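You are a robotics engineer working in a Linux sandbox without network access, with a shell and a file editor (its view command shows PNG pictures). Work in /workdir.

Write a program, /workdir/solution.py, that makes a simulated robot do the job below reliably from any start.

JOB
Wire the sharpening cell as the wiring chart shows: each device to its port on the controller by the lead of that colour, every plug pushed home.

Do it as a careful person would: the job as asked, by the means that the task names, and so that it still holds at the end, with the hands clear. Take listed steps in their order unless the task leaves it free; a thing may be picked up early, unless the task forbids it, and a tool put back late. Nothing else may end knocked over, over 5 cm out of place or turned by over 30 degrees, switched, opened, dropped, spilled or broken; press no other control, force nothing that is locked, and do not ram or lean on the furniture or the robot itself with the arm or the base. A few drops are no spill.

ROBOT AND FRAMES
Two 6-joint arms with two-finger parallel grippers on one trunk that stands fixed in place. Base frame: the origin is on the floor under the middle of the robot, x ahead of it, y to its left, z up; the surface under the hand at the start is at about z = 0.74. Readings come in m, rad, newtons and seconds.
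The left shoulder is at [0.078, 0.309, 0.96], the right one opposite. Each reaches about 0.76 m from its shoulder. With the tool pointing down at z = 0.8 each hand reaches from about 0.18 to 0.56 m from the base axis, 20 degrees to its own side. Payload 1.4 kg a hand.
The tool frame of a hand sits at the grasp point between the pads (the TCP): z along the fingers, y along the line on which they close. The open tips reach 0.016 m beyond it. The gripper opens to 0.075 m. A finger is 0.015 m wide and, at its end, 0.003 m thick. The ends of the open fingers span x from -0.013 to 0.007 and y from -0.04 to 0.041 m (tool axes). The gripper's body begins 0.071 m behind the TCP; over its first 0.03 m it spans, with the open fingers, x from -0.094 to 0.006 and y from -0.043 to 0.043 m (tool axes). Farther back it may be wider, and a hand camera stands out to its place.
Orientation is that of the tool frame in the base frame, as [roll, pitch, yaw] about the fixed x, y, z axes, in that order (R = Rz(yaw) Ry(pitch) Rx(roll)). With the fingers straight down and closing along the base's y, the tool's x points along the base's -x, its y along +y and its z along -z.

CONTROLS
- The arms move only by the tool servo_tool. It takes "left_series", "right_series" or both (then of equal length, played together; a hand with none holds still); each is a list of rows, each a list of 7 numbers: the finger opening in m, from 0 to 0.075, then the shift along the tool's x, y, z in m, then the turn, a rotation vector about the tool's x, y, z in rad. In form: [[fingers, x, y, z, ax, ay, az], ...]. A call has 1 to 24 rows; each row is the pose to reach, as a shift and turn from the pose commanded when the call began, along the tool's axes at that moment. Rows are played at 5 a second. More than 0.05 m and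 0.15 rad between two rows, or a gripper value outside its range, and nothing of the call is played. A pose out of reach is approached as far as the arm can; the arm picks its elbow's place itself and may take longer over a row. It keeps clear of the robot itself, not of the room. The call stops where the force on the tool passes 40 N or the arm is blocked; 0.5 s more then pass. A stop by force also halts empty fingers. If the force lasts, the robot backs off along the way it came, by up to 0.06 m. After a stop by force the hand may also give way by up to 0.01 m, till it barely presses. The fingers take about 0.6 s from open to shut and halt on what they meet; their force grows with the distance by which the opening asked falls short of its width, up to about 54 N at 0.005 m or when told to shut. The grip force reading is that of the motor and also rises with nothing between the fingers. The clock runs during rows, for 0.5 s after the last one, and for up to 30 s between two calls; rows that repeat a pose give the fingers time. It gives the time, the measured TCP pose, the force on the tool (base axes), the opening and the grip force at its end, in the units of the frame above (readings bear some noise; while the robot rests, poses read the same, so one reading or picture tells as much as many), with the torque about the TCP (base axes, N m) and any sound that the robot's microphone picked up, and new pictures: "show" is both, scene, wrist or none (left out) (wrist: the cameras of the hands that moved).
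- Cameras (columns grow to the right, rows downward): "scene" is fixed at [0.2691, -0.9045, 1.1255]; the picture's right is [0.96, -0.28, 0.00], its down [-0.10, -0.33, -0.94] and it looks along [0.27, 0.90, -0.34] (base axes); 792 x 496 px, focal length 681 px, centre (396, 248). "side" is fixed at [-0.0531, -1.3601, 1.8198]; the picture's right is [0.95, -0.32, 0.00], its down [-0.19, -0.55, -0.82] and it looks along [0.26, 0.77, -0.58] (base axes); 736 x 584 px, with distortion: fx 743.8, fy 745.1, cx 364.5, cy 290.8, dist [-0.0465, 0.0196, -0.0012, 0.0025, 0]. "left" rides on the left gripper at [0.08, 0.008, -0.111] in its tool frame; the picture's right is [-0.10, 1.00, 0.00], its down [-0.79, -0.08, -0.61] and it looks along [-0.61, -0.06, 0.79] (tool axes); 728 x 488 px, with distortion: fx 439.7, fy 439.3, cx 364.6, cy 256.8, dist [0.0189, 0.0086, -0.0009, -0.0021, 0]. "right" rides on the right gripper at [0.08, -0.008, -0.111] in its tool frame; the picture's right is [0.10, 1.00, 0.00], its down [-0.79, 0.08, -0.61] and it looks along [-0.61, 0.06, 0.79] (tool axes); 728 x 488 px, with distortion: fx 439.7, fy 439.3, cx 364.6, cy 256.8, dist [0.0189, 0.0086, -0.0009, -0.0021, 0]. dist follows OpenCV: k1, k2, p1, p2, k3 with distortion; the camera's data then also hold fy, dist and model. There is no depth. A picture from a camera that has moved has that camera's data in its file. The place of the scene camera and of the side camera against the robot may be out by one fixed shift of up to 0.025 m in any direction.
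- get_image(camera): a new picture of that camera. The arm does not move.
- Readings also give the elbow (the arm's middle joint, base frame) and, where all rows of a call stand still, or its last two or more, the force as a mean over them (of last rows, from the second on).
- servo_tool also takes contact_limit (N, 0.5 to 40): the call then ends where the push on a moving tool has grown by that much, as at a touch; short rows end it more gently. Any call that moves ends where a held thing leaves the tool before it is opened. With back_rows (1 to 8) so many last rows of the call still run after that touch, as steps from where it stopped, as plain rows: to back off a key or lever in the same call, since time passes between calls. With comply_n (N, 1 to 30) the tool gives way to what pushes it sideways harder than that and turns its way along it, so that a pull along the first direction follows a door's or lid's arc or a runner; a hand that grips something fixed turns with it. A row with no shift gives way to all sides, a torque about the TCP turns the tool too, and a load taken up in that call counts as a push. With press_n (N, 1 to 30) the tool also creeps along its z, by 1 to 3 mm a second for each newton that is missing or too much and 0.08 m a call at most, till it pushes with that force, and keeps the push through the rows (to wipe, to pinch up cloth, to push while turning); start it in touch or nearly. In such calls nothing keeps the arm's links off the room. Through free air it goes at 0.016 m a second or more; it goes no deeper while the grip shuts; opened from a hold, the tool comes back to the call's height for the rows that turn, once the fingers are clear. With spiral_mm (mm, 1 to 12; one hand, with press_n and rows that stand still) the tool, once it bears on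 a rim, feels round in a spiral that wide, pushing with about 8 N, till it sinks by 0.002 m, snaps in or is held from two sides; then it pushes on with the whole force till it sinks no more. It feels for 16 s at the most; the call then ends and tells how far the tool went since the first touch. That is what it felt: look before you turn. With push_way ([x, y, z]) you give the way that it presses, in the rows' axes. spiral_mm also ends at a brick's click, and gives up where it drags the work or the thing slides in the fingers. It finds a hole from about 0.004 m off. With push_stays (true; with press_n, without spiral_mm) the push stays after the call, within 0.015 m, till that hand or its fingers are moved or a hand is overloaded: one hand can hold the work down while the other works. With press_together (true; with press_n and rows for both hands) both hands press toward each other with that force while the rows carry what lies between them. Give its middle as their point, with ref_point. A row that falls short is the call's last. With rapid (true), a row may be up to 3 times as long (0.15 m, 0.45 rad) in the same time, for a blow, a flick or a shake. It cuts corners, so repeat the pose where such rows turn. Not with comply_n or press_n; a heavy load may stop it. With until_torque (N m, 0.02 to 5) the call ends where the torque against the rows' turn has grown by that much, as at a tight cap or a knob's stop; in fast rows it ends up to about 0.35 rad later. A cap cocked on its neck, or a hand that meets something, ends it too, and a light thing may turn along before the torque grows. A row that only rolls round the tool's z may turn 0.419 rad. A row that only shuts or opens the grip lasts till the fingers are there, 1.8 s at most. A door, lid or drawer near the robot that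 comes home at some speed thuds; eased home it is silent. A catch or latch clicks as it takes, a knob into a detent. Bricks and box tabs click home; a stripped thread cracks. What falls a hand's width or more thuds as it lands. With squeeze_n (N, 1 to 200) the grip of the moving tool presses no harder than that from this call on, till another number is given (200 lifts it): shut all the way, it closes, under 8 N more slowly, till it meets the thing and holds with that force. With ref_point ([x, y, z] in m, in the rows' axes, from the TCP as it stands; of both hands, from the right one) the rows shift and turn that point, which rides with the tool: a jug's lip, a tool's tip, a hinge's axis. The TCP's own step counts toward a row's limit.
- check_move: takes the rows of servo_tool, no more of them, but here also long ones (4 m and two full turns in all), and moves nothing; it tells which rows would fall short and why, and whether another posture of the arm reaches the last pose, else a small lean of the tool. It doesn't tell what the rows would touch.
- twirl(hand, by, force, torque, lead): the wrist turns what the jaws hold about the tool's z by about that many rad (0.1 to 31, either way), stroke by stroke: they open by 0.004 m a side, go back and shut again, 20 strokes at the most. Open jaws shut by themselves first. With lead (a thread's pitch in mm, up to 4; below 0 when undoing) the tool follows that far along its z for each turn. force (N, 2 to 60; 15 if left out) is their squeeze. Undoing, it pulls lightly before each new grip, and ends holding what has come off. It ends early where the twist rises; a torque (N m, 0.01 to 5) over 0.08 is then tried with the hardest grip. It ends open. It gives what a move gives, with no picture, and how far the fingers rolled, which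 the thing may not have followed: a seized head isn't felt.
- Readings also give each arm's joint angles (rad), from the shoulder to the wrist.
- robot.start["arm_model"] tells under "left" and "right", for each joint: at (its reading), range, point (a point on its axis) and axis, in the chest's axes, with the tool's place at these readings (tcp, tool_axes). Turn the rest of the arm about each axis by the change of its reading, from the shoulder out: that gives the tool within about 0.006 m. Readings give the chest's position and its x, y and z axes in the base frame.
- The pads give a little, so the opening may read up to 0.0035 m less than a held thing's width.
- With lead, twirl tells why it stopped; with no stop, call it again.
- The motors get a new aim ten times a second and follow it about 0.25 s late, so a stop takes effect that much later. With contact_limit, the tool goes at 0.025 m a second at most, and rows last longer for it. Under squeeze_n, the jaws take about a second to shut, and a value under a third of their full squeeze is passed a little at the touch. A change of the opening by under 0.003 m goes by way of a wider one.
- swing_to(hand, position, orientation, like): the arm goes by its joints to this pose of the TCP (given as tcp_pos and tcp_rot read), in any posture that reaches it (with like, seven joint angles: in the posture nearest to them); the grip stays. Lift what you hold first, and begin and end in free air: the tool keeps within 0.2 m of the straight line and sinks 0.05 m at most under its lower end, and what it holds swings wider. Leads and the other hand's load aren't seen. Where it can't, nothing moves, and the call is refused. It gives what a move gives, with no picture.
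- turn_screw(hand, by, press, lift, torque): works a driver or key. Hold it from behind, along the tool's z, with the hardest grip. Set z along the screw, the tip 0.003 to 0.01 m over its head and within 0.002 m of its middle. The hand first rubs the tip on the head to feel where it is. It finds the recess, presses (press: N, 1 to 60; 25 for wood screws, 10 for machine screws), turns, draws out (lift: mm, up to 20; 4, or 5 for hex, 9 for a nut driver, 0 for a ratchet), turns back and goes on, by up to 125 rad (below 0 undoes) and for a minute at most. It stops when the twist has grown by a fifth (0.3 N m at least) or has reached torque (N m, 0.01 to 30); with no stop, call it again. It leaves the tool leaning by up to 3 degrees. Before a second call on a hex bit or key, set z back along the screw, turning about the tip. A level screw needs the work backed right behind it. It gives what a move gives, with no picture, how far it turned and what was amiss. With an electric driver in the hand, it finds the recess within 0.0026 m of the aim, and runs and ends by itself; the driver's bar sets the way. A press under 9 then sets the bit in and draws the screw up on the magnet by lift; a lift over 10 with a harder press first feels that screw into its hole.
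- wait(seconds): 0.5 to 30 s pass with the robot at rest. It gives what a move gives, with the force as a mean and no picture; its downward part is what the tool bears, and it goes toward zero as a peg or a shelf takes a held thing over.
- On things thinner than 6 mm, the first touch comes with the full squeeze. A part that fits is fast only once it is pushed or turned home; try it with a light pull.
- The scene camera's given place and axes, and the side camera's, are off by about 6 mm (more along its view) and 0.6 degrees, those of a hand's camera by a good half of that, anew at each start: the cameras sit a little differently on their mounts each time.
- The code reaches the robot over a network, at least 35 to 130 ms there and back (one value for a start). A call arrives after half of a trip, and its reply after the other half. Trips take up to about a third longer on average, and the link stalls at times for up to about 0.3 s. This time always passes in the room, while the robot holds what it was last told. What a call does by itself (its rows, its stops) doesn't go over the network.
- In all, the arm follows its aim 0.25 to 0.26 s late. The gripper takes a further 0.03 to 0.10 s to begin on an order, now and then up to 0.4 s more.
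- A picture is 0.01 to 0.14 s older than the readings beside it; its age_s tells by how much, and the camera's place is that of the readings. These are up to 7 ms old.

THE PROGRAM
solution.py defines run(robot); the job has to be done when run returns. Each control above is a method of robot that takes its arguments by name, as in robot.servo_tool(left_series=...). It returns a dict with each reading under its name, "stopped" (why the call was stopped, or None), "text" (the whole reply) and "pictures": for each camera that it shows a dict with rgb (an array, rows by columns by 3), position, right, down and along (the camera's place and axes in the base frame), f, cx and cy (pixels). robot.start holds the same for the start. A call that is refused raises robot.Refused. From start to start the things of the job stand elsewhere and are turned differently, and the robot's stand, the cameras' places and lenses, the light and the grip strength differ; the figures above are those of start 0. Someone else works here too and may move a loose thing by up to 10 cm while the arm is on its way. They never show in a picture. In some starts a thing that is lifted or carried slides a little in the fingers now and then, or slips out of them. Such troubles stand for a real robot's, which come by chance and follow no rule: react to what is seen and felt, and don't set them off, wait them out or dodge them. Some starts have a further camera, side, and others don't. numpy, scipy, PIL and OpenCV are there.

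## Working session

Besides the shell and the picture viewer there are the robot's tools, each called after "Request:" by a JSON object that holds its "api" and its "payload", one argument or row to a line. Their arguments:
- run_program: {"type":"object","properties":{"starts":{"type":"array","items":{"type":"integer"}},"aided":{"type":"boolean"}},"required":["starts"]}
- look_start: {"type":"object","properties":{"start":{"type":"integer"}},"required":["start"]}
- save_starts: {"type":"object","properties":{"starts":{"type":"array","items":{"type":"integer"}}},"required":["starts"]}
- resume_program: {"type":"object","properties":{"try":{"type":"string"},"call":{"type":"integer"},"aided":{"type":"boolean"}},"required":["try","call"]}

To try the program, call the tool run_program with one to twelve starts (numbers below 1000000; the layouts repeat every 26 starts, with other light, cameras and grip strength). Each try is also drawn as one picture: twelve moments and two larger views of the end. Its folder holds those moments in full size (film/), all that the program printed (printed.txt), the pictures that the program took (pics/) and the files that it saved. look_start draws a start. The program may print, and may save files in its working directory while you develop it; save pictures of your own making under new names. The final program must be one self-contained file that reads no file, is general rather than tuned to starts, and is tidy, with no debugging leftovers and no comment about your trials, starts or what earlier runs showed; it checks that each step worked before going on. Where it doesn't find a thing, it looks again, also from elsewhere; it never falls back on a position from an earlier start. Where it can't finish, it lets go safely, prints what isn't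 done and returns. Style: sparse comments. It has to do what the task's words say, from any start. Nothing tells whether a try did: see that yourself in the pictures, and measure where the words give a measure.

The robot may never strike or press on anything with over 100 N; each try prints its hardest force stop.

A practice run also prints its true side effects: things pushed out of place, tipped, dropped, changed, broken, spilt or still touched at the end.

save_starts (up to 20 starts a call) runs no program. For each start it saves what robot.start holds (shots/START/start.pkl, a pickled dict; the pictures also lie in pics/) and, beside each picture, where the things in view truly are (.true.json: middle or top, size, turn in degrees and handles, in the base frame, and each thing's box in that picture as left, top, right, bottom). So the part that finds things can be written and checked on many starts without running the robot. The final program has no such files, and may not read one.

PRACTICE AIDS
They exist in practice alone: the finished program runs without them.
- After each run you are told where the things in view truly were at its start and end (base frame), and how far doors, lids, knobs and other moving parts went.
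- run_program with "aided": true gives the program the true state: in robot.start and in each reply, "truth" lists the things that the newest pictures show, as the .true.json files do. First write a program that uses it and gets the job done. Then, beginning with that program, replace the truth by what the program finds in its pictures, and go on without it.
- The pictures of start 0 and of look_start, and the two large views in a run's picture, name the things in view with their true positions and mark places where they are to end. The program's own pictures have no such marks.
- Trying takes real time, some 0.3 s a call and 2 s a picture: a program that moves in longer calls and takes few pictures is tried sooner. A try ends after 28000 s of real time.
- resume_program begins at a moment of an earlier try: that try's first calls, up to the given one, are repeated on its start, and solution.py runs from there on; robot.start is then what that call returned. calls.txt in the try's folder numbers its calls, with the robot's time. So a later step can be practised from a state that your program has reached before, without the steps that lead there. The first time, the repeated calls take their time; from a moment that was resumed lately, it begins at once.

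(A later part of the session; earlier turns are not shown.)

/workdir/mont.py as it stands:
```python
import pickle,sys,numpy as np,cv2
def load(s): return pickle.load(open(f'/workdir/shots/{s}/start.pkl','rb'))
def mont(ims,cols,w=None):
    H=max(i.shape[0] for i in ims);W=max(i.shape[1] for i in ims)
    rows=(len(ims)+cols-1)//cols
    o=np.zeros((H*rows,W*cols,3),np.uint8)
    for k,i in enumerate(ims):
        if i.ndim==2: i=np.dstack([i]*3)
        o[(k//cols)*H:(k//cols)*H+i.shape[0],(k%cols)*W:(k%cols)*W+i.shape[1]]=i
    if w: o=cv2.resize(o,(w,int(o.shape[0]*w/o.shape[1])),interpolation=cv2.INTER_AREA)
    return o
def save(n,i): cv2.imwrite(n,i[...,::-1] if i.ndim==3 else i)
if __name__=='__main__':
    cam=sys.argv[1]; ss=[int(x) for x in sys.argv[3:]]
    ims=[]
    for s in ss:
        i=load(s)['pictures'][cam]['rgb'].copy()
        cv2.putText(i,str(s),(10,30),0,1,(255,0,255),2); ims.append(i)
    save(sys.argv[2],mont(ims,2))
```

View /workdir/tmp/a.png

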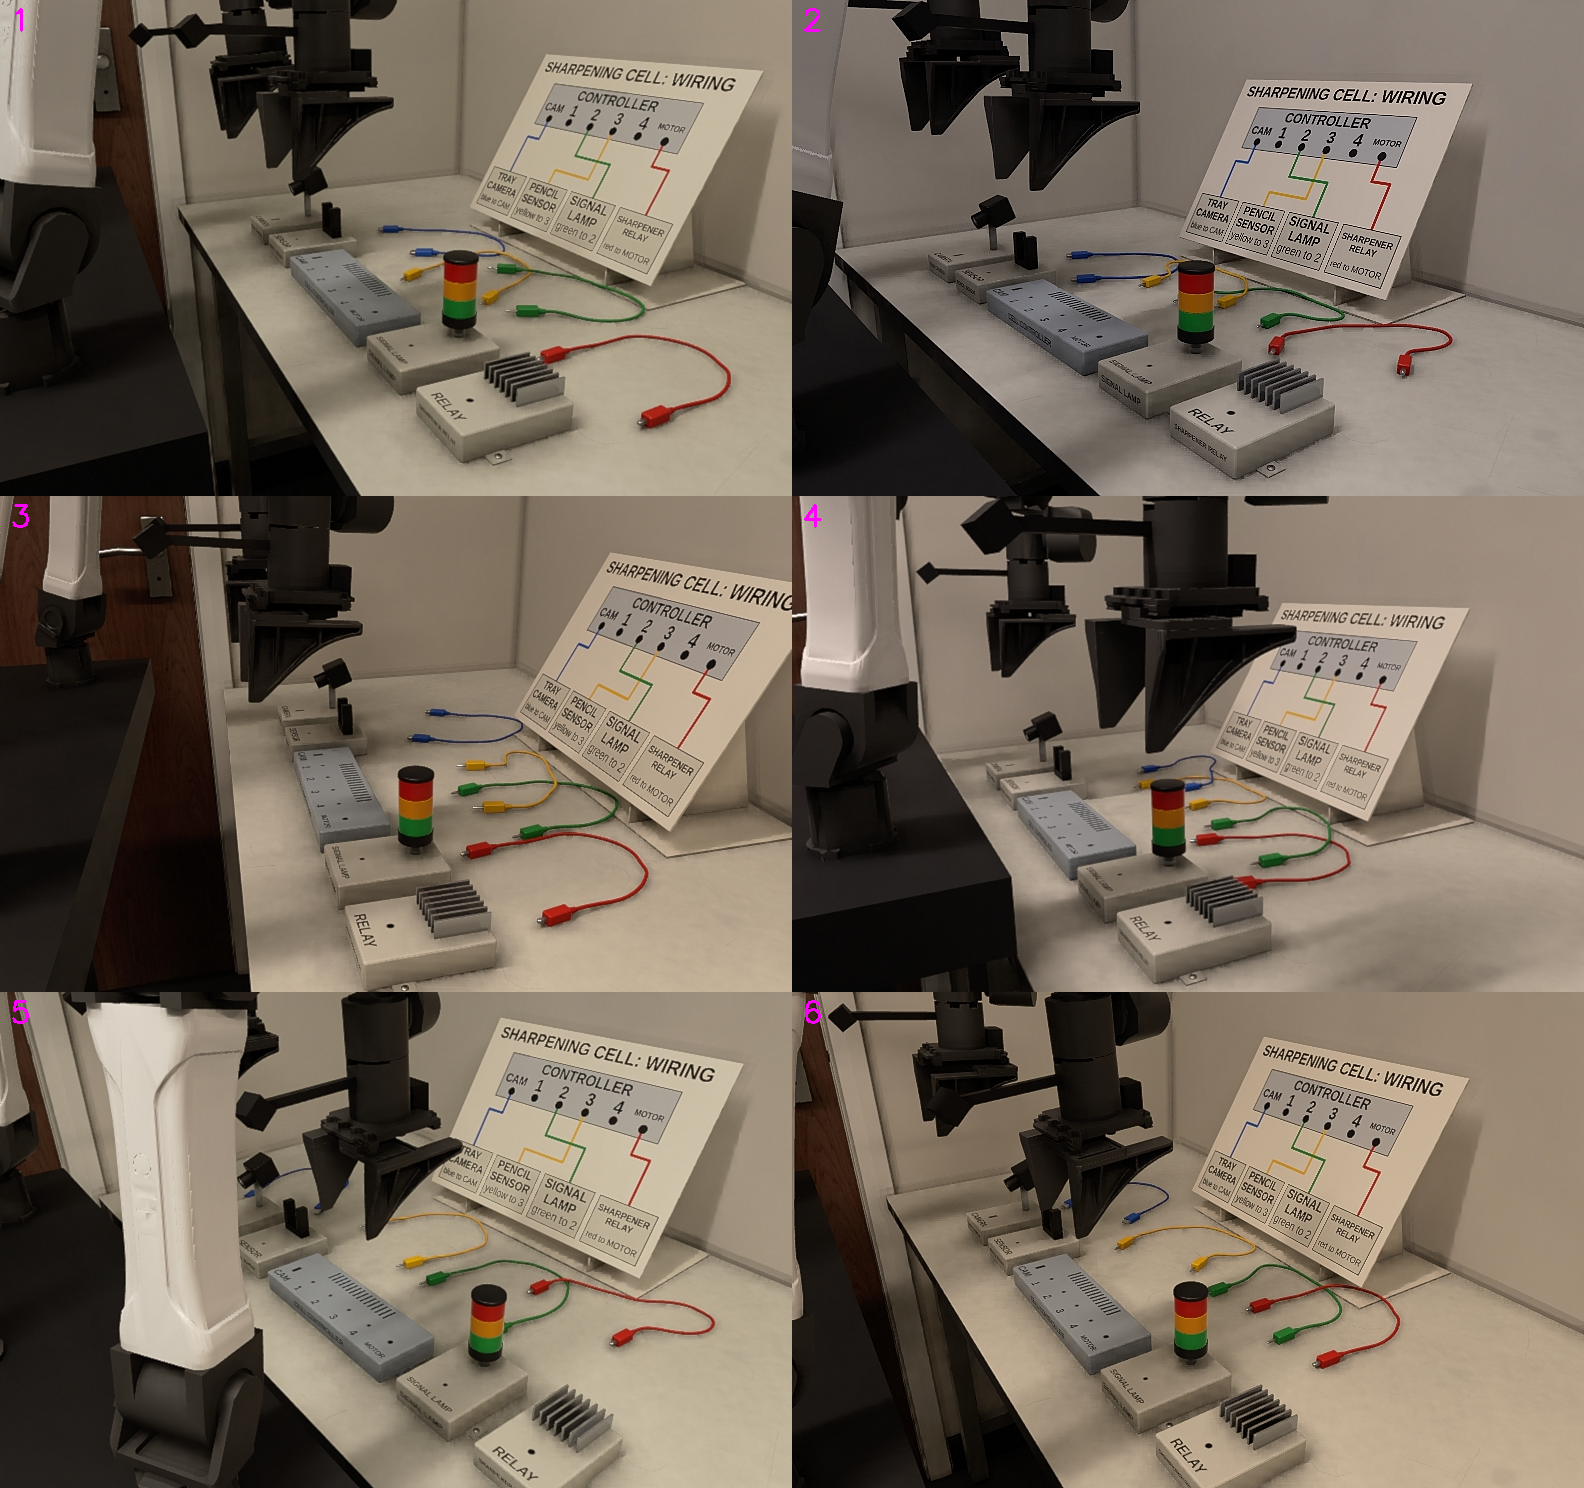

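View /workdir/tmp/b.png

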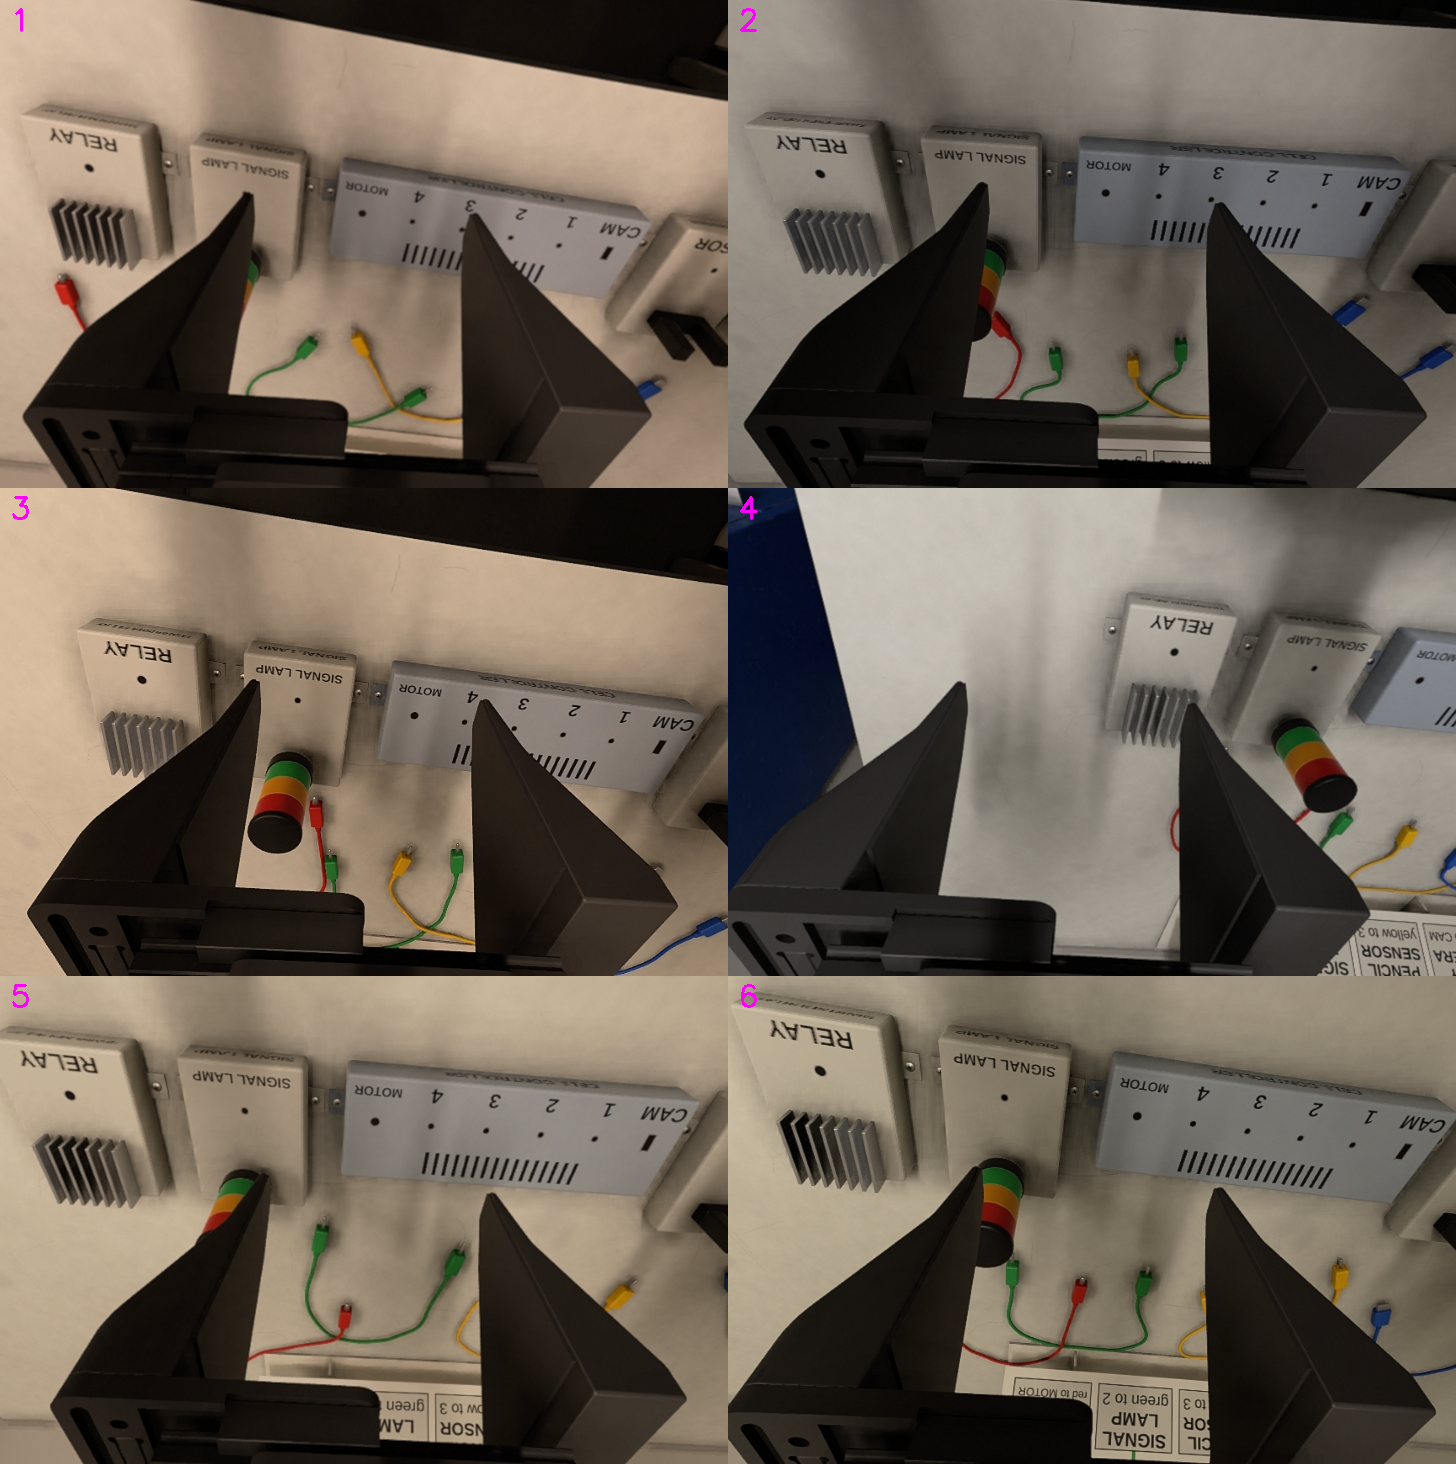

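```bash
cd /workdir; python3 - <<'E'
from mont import *
ims=[]
for s in range(7,32):
    i=load(s)['pictures']['scene']['rgb'].copy()
    cv2.putText(i,str(s),(10,30),0,1,(255,0,255),2); ims.append(i)
save('tmp/a.png',mont(ims[:12],3,2000)); save('tmp/b.png',mont(ims[12:24],3,2000))
import json
for s in range(32):
    d=load(s)
    T={}
    for c in ['scene','right','left','side']:
        try:
            for t in json.load(open(f'shots/{s}/pics/000_{c}.true.json'))['things']:
                T[(t['name'],tuple(t['centre']))]=t
        except FileNotFoundError: pass
    print(s,list(d['pictures']),'L',d['left_tcp_pos'],'R',d['right_tcp_pos'], d['chest position'])
    print('   ',' '.join(f"{n[0]}({c[0]:.3f},{c[1]:.3f},{c[2]:.3f},{t.get('yaw'):.0f})" for (n,c),t in sorted(T.items()) if 'plug' in n), set(n for n,c in T if 'plug' not in n and 'lead' not in n))
E
```

```text
0 ['scene', 'right', 'left', 'side'] L [0.2816, 0.4279, 0.9827] R [0.2931, -0.1557, 0.9868] [0.0001, 0.0001, 0.96]
    b(0.493,0.282,0.745,-73) b(0.534,0.148,0.745,-73) g(0.448,-0.066,0.746,-86) g(0.457,-0.206,0.746,-86) r(0.492,-0.424,0.746,-112) r(0.544,-0.294,0.746,-112) y(0.448,0.116,0.746,-87) y(0.455,-0.023,0.746,-87) {'door lever'}
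1 ['scene', 'right', 'left', 'side'] L [0.3034, 0.1344, 0.9639] R [0.3019, -0.1373, 0.9636] [0.0, -0.0002, 0.9601]
    b(0.588,0.090,0.746,-126) b(0.593,0.228,0.745,-115) g(0.599,-0.166,0.746,-117) g(0.660,-0.027,0.746,-124) r(0.557,-0.276,0.746,-86) r(0.567,-0.416,0.746,-86) y(0.525,0.009,0.746,-66) y(0.580,-0.111,0.746,-60) set()
2 ['scene', 'right', 'left', 'side'] L [0.3074, 0.124, 0.9964] R [0.3168, -0.0971, 0.9639] [-0.0, -0.0001, 0.9599]
    b(0.541,0.182,0.745,-116) b(0.601,0.308,0.745,-116) g(0.604,0.018,0.746,-80) g(0.629,-0.120,0.746,-80) r(0.581,-0.181,0.746,-60) r(0.651,-0.302,0.746,-60) y(0.606,0.106,0.746,-78) y(0.634,-0.031,0.746,-78) set()
3 ['scene', 'right', 'left', 'side'] L [0.3049, 0.1307, 0.9636] R [0.3067, -0.1257, 0.9639] [-0.0001, 0.0, 0.96]
    b(0.589,0.217,0.745,-119) b(0.657,0.339,0.745,-119) g(0.589,0.003,0.746,-77) g(0.620,-0.133,0.746,-79) r(0.545,-0.156,0.746,-81) r(0.573,-0.293,0.746,-79) y(0.602,-0.056,0.746,-101) y(0.629,0.082,0.746,-101) set()
4 ['scene', 'right', 'left', 'side'] L [0.2644, 0.0556, 0.9662] R [0.2365, -0.4906, 0.9814] [0.0001, 0.0001, 0.9601]
    b(0.542,0.185,0.745,-85) b(0.555,0.046,0.745,-85) g(0.495,-0.277,0.746,-95) g(0.507,-0.137,0.746,-95) r(0.434,-0.317,0.746,-102) r(0.464,-0.180,0.746,-102) y(0.495,0.092,0.746,-80) y(0.519,-0.046,0.746,-80) set()
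5 ['scene', 'right', 'left', 'side'] L [0.2492, 0.1065, 1.0232] R [0.299, -0.1463, 0.9629] [-0.0, 0.0, 0.96]
    b(0.445,0.387,0.745,-59) b(0.517,0.267,0.745,-59) g(0.491,-0.174,0.746,-99) g(0.512,-0.035,0.746,-98) r(0.601,-0.283,0.746,-94) r(0.610,-0.143,0.746,-94) y(0.516,0.020,0.746,-103) y(0.548,0.157,0.746,-103) set()
6 ['scene', 'right', 'left', 'side'] L [0.3066, 0.133, 0.99] R [0.3484, -0.1812, 0.9631] [0.0001, -0.0001, 0.9601]
    b(0.566,0.335,0.745,-65) b(0.625,0.208,0.745,-65) g(0.603,-0.082,0.746,-89) g(0.606,-0.221,0.746,-89) r(0.620,-0.288,0.746,-93) r(0.628,-0.148,0.746,-93) y(0.564,0.123,0.746,-65) y(0.624,-0.004,0.746,-65) set()
7 ['scene', 'right', 'left', 'side'] L [0.2598, 0.0819, 0.9875] R [0.3675, -0.2063, 0.9636] [-0.0, -0.0001, 0.9599]
    b(0.541,0.363,0.745,-89) b(0.543,0.223,0.745,-89) g(0.526,-0.192,0.746,-112) g(0.579,-0.063,0.746,-112) r(0.601,-0.232,0.746,-88) r(0.605,-0.371,0.746,-88) y(0.545,0.037,0.746,-87) y(0.553,-0.102,0.746,-87) set()
8 ['scene', 'right', 'left', 'side'] L [0.268, 0.4507, 0.9608] R [0.2535, -0.4718, 0.9601] [-0.0, -0.0001, 0.96]
    b(0.523,0.089,0.745,-127) b(0.592,0.210,0.745,-127) g(0.513,-0.045,0.746,-61) g(0.580,-0.169,0.746,-63) r(0.549,-0.437,0.746,-95) r(0.562,-0.298,0.746,-95) y(0.560,0.149,0.746,-92) y(0.575,0.006,0.747,-86) {'door lever'}
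9 ['scene', 'right', 'left', 'side'] L [0.31, 0.1224, 0.9638] R [0.351, -0.1781, 0.963] [0.0, -0.0001, 0.96]
    b(0.588,0.334,0.745,-62) b(0.654,0.211,0.745,-62) g(0.621,-0.034,0.746,-86) g(0.631,-0.174,0.746,-86) r(0.545,-0.218,0.746,-72) r(0.588,-0.351,0.746,-72) y(0.526,0.009,0.746,-126) y(0.607,0.123,0.746,-125) set()
10 ['scene', 'right', 'left', 'side'] L [0.3124, 0.1085, 0.9874] R [0.2669, -0.4559, 1.0141] [0.0001, 0.0001, 0.9599]
    b(0.524,0.165,0.745,-112) b(0.577,0.295,0.745,-112) g(0.544,0.022,0.746,-89) g(0.546,-0.118,0.746,-89) r(0.545,-0.203,0.746,-55) r(0.625,-0.318,0.746,-55) y(0.592,-0.046,0.746,-92) y(0.597,0.094,0.746,-92) set()
11 ['scene', 'right', 'left', 'side'] L [0.3018, 0.1422, 1.0198] R [0.2541, -0.4736, 1.0072] [0.0001, -0.0001, 0.9599]
    b(0.516,0.240,0.745,-97) b(0.533,0.379,0.745,-97) g(0.450,0.042,0.746,-81) g(0.472,-0.096,0.746,-81) r(0.624,-0.221,0.746,-68) r(0.677,-0.351,0.746,-68) y(0.540,0.012,0.746,-78) y(0.569,-0.125,0.746,-78) set()
12 ['scene', 'right', 'left', 'side'] L [0.2912, 0.4181, 0.9606] R [0.2994, -0.2568, 0.9633] [-0.0001, -0.0001, 0.9601]
    b(0.609,0.077,0.745,-102) b(0.637,0.214,0.745,-102) g(0.514,-0.148,0.746,-83) g(0.531,-0.287,0.746,-83) r(0.556,-0.398,0.746,-54) r(0.638,-0.511,0.746,-54) y(0.580,0.024,0.746,-82) y(0.600,-0.114,0.746,-82) set()
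13 ['scene', 'right', 'left', 'side'] L [0.2987, 0.1518, 0.9962] R [0.2996, -0.144, 0.963] [0.0, -0.0, 0.96]
    b(0.491,0.445,0.745,-67) b(0.547,0.317,0.745,-67) g(0.548,-0.068,0.746,-99) g(0.570,0.071,0.746,-99) r(0.531,-0.357,0.746,-95) r(0.543,-0.217,0.746,-95) y(0.573,0.142,0.746,-60) y(0.642,0.021,0.746,-60) set()
14 ['scene', 'right', 'left', 'side'] L [0.2624, 0.0666, 0.9656] R [0.3348, -0.2585, 1.0092] [0.0, 0.0001, 0.9599]
    b(0.607,0.219,0.745,-87) b(0.614,0.079,0.745,-87) g(0.556,-0.115,0.746,-81) g(0.578,-0.253,0.746,-81) r(0.606,-0.463,0.746,-118) r(0.672,-0.339,0.746,-118) y(0.600,-0.206,0.746,-95) y(0.613,-0.067,0.746,-95) set()
15 ['scene', 'right', 'left', 'side'] L [0.3141, 0.1165, 0.9636] R [0.2877, -0.1677, 0.9884] [0.0002, 0.0001, 0.96]
    b(0.606,0.077,0.745,-94) b(0.616,0.217,0.745,-94) g(0.503,-0.067,0.746,-104) g(0.537,0.069,0.746,-104) r(0.606,-0.378,0.746,-103) r(0.638,-0.242,0.746,-103) y(0.511,0.130,0.746,-81) y(0.533,-0.008,0.746,-80) set()
16 ['scene', 'right', 'left', 'side'] L [0.3009, 0.1404, 1.0209] R [0.2561, -0.093, 1.0199] [-0.0002, -0.0001, 0.9599]
    b(0.561,0.444,0.745,-87) b(0.568,0.304,0.745,-87) g(0.535,0.091,0.746,-61) g(0.603,-0.031,0.746,-58) r(0.535,-0.120,0.746,-69) r(0.587,-0.250,0.746,-69) y(0.529,0.163,0.746,-67) y(0.582,0.033,0.746,-66) set()
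17 ['scene', 'right', 'left', 'side'] L [0.2811, 0.4365, 0.9606] R [0.3305, -0.2142, 0.9631] [-0.0001, 0.0, 0.9599]
    b(0.589,0.142,0.745,-123) b(0.666,0.259,0.745,-123) g(0.545,-0.001,0.746,-64) g(0.608,-0.116,0.746,-66) r(0.597,-0.369,0.746,-93) r(0.605,-0.230,0.746,-93) y(0.557,-0.069,0.746,-115) y(0.591,0.065,0.747,-112) {'door lever'}
18 ['scene', 'right', 'left', 'side'] L [0.32, 0.0876, 0.9647] R [0.2557, -0.4728, 0.9607] [-0.0001, -0.0001, 0.96]
    b(0.535,0.265,0.745,-99) b(0.556,0.403,0.745,-99) g(0.554,-0.180,0.746,-125) g(0.634,-0.066,0.746,-125) r(0.574,-0.396,0.746,-103) r(0.605,-0.260,0.746,-103) y(0.590,-0.012,0.746,-113) y(0.646,0.116,0.746,-113) set()
19 ['scene', 'right', 'left', 'side'] L [0.3147, 0.1102, 0.9642] R [0.303, -0.1352, 0.9634] [-0.0, 0.0, 0.9601]
    b(0.611,0.110,0.745,-100) b(0.635,0.248,0.745,-100) g(0.507,-0.086,0.746,-98) g(0.527,0.053,0.746,-98) r(0.548,-0.376,0.746,-99) r(0.571,-0.238,0.746,-99) y(0.522,0.113,0.746,-63) y(0.584,-0.013,0.747,-63) set()
20 ['scene', 'right', 'left', 'side'] L [0.2982, 0.1447, 1.0212] R [0.2662, -0.4547, 0.98] [0.0001, 0.0, 0.9601]
    b(0.570,0.284,0.745,-107) b(0.611,0.417,0.745,-107) g(0.599,0.015,0.746,-67) g(0.653,-0.114,0.746,-67) r(0.542,-0.382,0.746,-98) r(0.562,-0.244,0.746,-98) y(0.570,0.084,0.746,-61) y(0.638,-0.038,0.746,-61) set()
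21 ['scene', 'right', 'left', 'side'] L [0.2578, 0.4705, 0.9617] R [0.3031, -0.1353, 1.0081] [-0.0, -0.0001, 0.9599]
    b(0.570,0.404,0.745,-61) b(0.638,0.281,0.745,-61) g(0.579,-0.041,0.746,-93) g(0.588,0.099,0.746,-93) r(0.574,-0.079,0.746,-75) r(0.610,-0.214,0.746,-75) y(0.629,0.144,0.746,-85) y(0.641,0.005,0.746,-85) set()
22 ['scene', 'right', 'left', 'side'] L [0.3421, 0.1979, 0.9629] R [0.3119, -0.1169, 0.9637] [0.0002, 0.0001, 0.9601]
    b(0.558,0.435,0.745,-72) b(0.601,0.302,0.745,-72) g(0.523,-0.111,0.746,-94) g(0.534,0.029,0.746,-94) r(0.548,-0.336,0.746,-95) r(0.560,-0.196,0.746,-95) y(0.532,0.280,0.746,-89) y(0.533,0.140,0.746,-89) set()
23 ['scene', 'right', 'left', 'side'] L [0.3195, 0.1023, 0.9634] R [0.3649, -0.2183, 0.9632] [0.0, 0.0, 0.9601]
    b(0.584,0.139,0.745,-91) b(0.587,0.279,0.745,-91) g(0.561,-0.023,0.746,-63) g(0.625,-0.148,0.746,-63) r(0.531,-0.316,0.746,-82) r(0.549,-0.455,0.746,-82) y(0.457,-0.180,0.746,-92) y(0.462,-0.040,0.746,-92) set()
24 ['scene', 'right', 'left', 'side'] L [0.2991, 0.149, 0.9628] R [0.267, -0.4554, 1.0098] [-0.0001, -0.0, 0.9601]
    b(0.598,0.257,0.745,-98) b(0.617,0.396,0.745,-98) g(0.585,-0.001,0.746,-89) g(0.587,-0.141,0.746,-89) r(0.535,-0.181,0.746,-58) r(0.608,-0.301,0.746,-58) y(0.572,0.068,0.746,-65) y(0.631,-0.059,0.746,-65) set()
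25 ['scene', 'right', 'left', 'side'] L [0.3016, 0.1418, 0.9629] R [0.2656, -0.4545, 1.0022] [0.0001, -0.0001, 0.96]
    b(0.569,0.342,0.745,-63) b(0.633,0.217,0.745,-63) g(0.537,-0.024,0.746,-124) g(0.616,0.092,0.746,-124) r(0.635,-0.094,0.746,-69) r(0.686,-0.224,0.746,-69) y(0.569,0.035,0.746,-111) y(0.618,0.166,0.746,-111) set()
26 ['scene', 'right', 'left', 'side'] L [0.2819, 0.4281, 0.9611] R [0.3479, -0.2645, 0.9633] [-0.0001, 0.0001, 0.96]
    b(0.493,0.282,0.745,-73) b(0.534,0.148,0.745,-73) g(0.448,-0.066,0.746,-86) g(0.457,-0.206,0.746,-86) r(0.492,-0.424,0.746,-112) r(0.544,-0.294,0.746,-112) y(0.448,0.116,0.746,-87) y(0.455,-0.023,0.746,-87) {'door lever', 'wiring chart'}
27 ['scene', 'right', 'left', 'side'] L [0.2998, 0.1412, 1.0049] R [0.2902, -0.1629, 1.0148] [-0.0001, -0.0, 0.9599]
    b(0.588,0.090,0.746,-126) b(0.593,0.228,0.745,-115) g(0.599,-0.166,0.746,-117) g(0.660,-0.027,0.746,-124) r(0.557,-0.276,0.746,-86) r(0.567,-0.416,0.746,-86) y(0.525,0.009,0.746,-66) y(0.580,-0.111,0.746,-60) set()
28 ['scene', 'right', 'left', 'side'] L [0.312, 0.111, 0.9641] R [0.2995, -0.1461, 0.9636] [-0.0001, 0.0001, 0.96]
    b(0.541,0.182,0.745,-116) b(0.601,0.308,0.745,-116) g(0.604,0.018,0.746,-80) g(0.629,-0.120,0.746,-80) r(0.581,-0.181,0.746,-60) r(0.651,-0.302,0.746,-60) y(0.606,0.106,0.746,-79) y(0.634,-0.031,0.746,-79) set()
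29 ['scene', 'right', 'left', 'side'] L [0.3431, 0.1967, 0.9632] R [0.266, -0.4558, 0.99] [0.0001, 0.0001, 0.9599]
    b(0.589,0.217,0.745,-119) b(0.657,0.339,0.745,-119) g(0.589,0.003,0.746,-77) g(0.620,-0.133,0.746,-79) r(0.545,-0.156,0.746,-81) r(0.573,-0.293,0.746,-79) y(0.602,-0.056,0.746,-101) y(0.629,0.082,0.746,-101) set()
30 ['scene', 'right', 'left', 'side'] L [0.2816, 0.4286, 0.9617] R [0.2833, -0.1761, 1.0002] [-0.0001, -0.0, 0.9601]
    b(0.542,0.185,0.745,-85) b(0.555,0.046,0.745,-85) g(0.495,-0.277,0.746,-95) g(0.507,-0.137,0.746,-95) r(0.434,-0.317,0.746,-102) r(0.464,-0.180,0.746,-102) y(0.495,0.092,0.746,-80) y(0.519,-0.046,0.746,-80) {'door lever'}
31 ['scene', 'right', 'left', 'side'] L [0.3174, 0.1074, 0.9634] R [0.2994, -0.144, 1.0034] [0.0, 0.0002, 0.9601]
    b(0.445,0.387,0.745,-59) b(0.517,0.267,0.745,-59) g(0.491,-0.174,0.746,-99) g(0.512,-0.035,0.746,-98) r(0.601,-0.283,0.746,-94) r(0.610,-0.143,0.746,-94) y(0.516,0.020,0.746,-103) y(0.548,0.157,0.746,-103) set()
```

View /workdir/tmp/a.png

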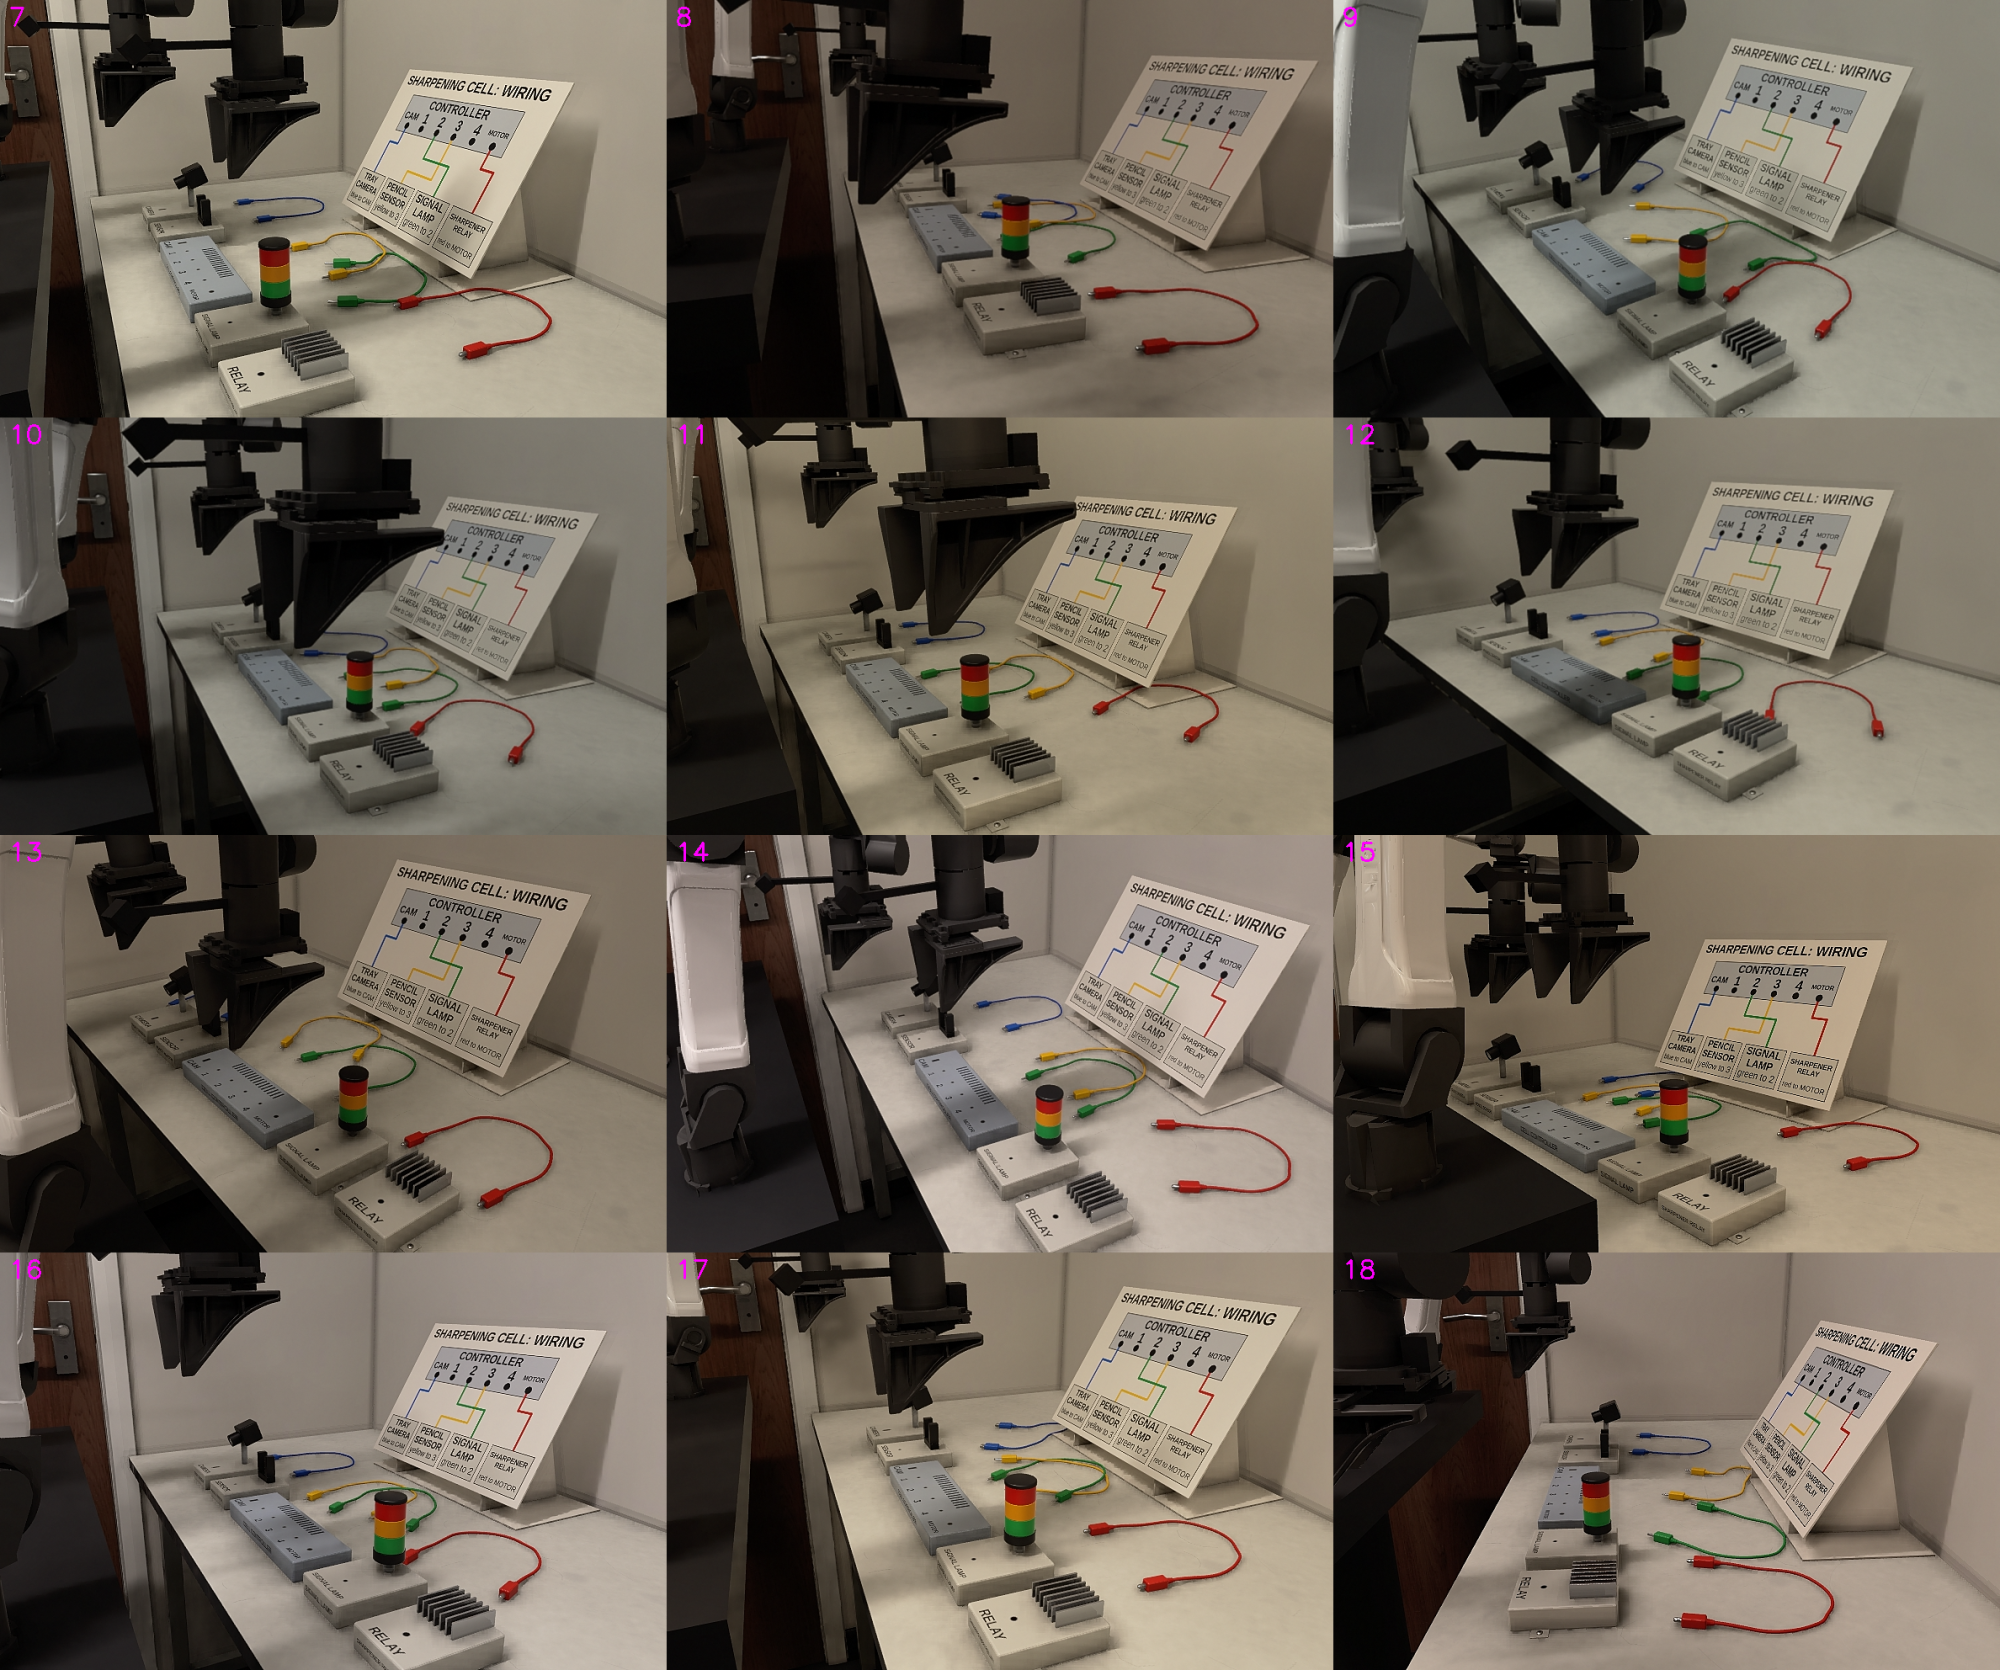

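View /workdir/tmp/b.png

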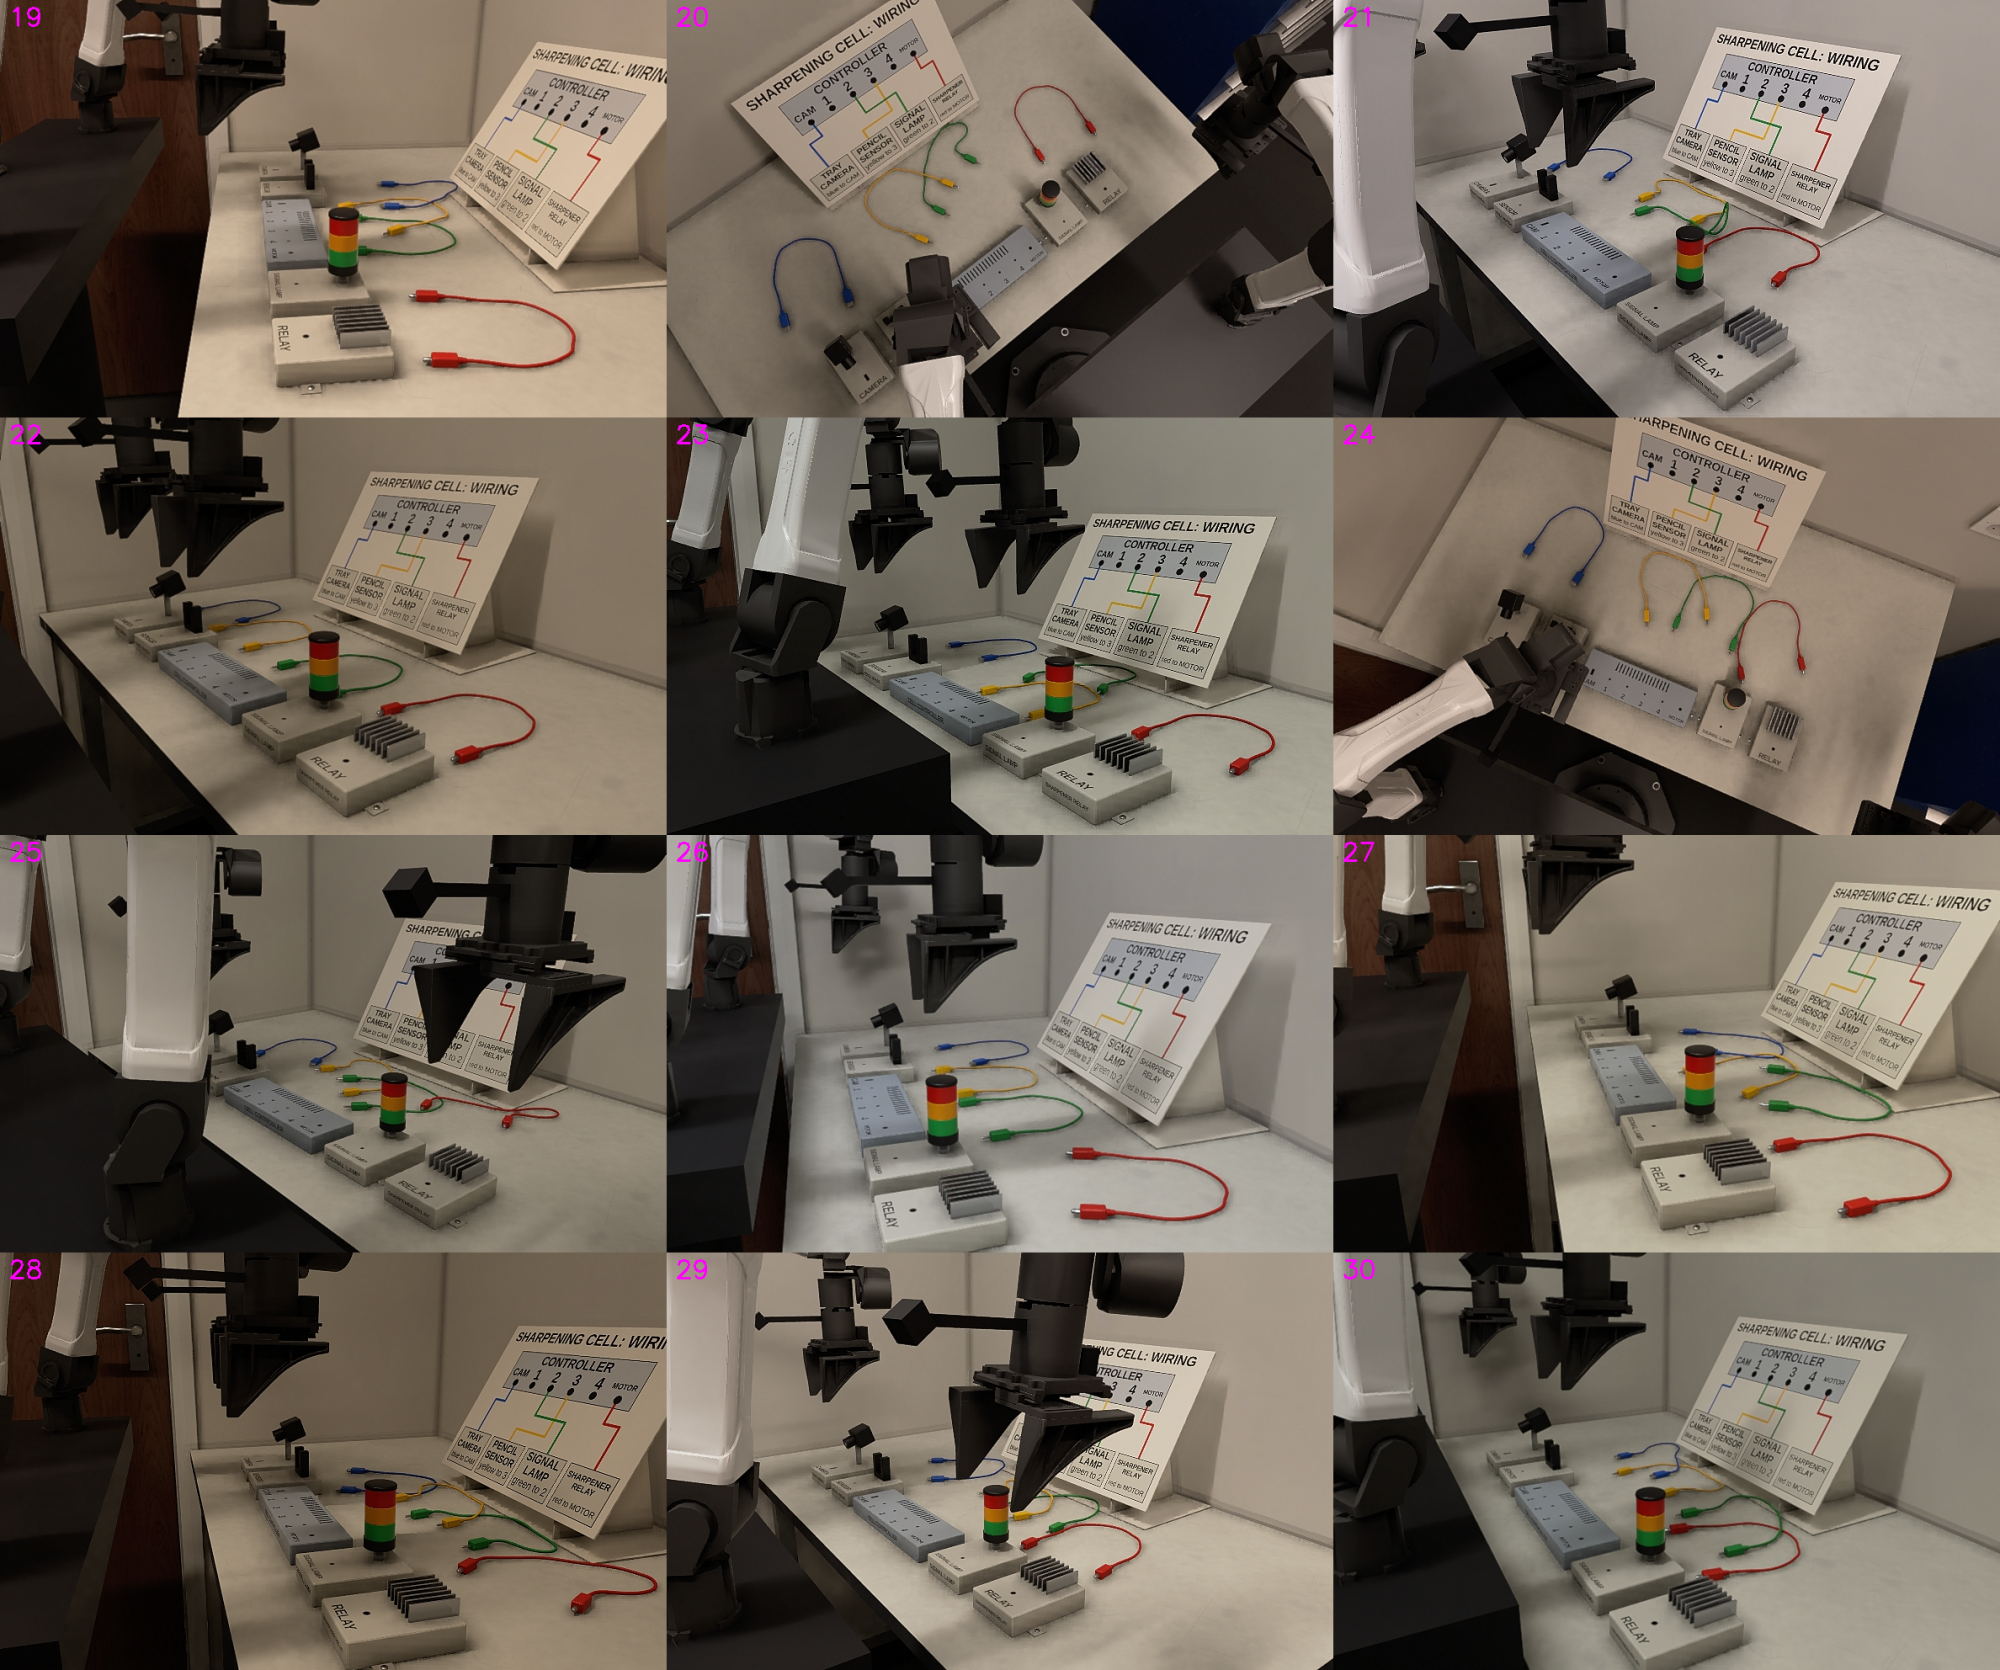

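```bash
cd /workdir; cat > solution.py <<'E'
import numpy as np, pickle, time, os
from scipy.spatial.transform import Rotation as Rot

def pose(r,h): return np.array(r[h+'_tcp_pos']), Rot.from_euler('xyz',r[h+'_tcp_rot']).as_matrix()
DOWN=np.diag([-1.,1,-1])
def ori(yaw=0,lean=0,side=0):
    return Rot.from_euler('z',yaw,degrees=True).as_matrix()@Rot.from_euler('x',side,degrees=True).as_matrix()@Rot.from_euler('y',-lean,degrees=True).as_matrix()@DOWN
log=[]
def run(robot):
    print(os.getcwd(),os.listdir('.'))
    st={'r':robot.start}
    gap={'left':.075,'right':.075}
    def go(h,p,R,g=None,show='none',speed=.03):
        p0,R0=pose(st['r'],h)
        if g is not None: gap[h]=g
        d=R0.T@(np.array(p)-p0); w=Rot.from_matrix(R0.T@R).as_rotvec()
        n=int(max(1,np.ceil(np.linalg.norm(d)/speed),np.ceil(np.linalg.norm(w)/.13)))
        rows=[[gap[h],*(d*k/n),*(w*k/n)] for k in range(1,n+1)]
        t=time.time()
        r=robot.servo_tool(**{h+'_series':rows},show=show)
        st['r']=r; log.append(r)
        p1,R1=pose(r,h)
        print(h,n,'rows',round(time.time()-t,2),'s err',np.round((p1-p)*1000,1),np.round(Rot.from_matrix(R1@R.T).as_rotvec(degrees=True),1),r['stopped'],r[h+'_wrist_force'])
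        return r
    print(robot.start.get('truth'))
    go('right',[.42,-.2,.93],ori())
    go('right',[.42,-.2,.93],ori(),show='both')
    print(st['r']['text']); print({k:v for k,v in st['r'].items() if k not in('pictures','text')})
    go('right',[.45,-.066,.80],ori())
    go('right',[.45,-.066,.78],ori(),show='wrist')
    go('right',[.45,-.066,.88],ori(),g=0.013)
    go('right',[.33,-.066,.80],ori(),show='wrist')
    go('right',[.33,-.066,.93],ori(),g=0.0)
    go('right',[.33,-.34,.93],ori(),show='wrist')
    go('right',[.33,-.34,.82],ori(),show='wrist',g=.075)
    go('right',[.33,-.42,.88],ori())
    go('right',[.49,-.424,.88],ori())
    go('right',[.49,-.424,.78],ori(),show='wrist')
    go('right',[.45,-.3,.95],ori())
    go('left',[.49,.282,.92],ori(),show='wrist')
    go('left',[.49,.282,.78],ori(),show='wrist')
    go('left',[.49,.282,.92],ori())
    go('left',[.33,.09,.92],ori())
    go('left',[.33,.09,.80],ori(),show='wrist')
    go('left',[.36,.12,.98],ori(0,0,-45),g=0)
    go('right',[.36,-.02,.98],ori(0,0,45),g=0,show='both')
    r=robot.get_image(camera='left'); log.append(r); print(r.keys())
    r=robot.get_image(camera='side'); log.append(r)
    pickle.dump(log,open('log.pkl','wb'))
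E
```

```text
(no output)
```

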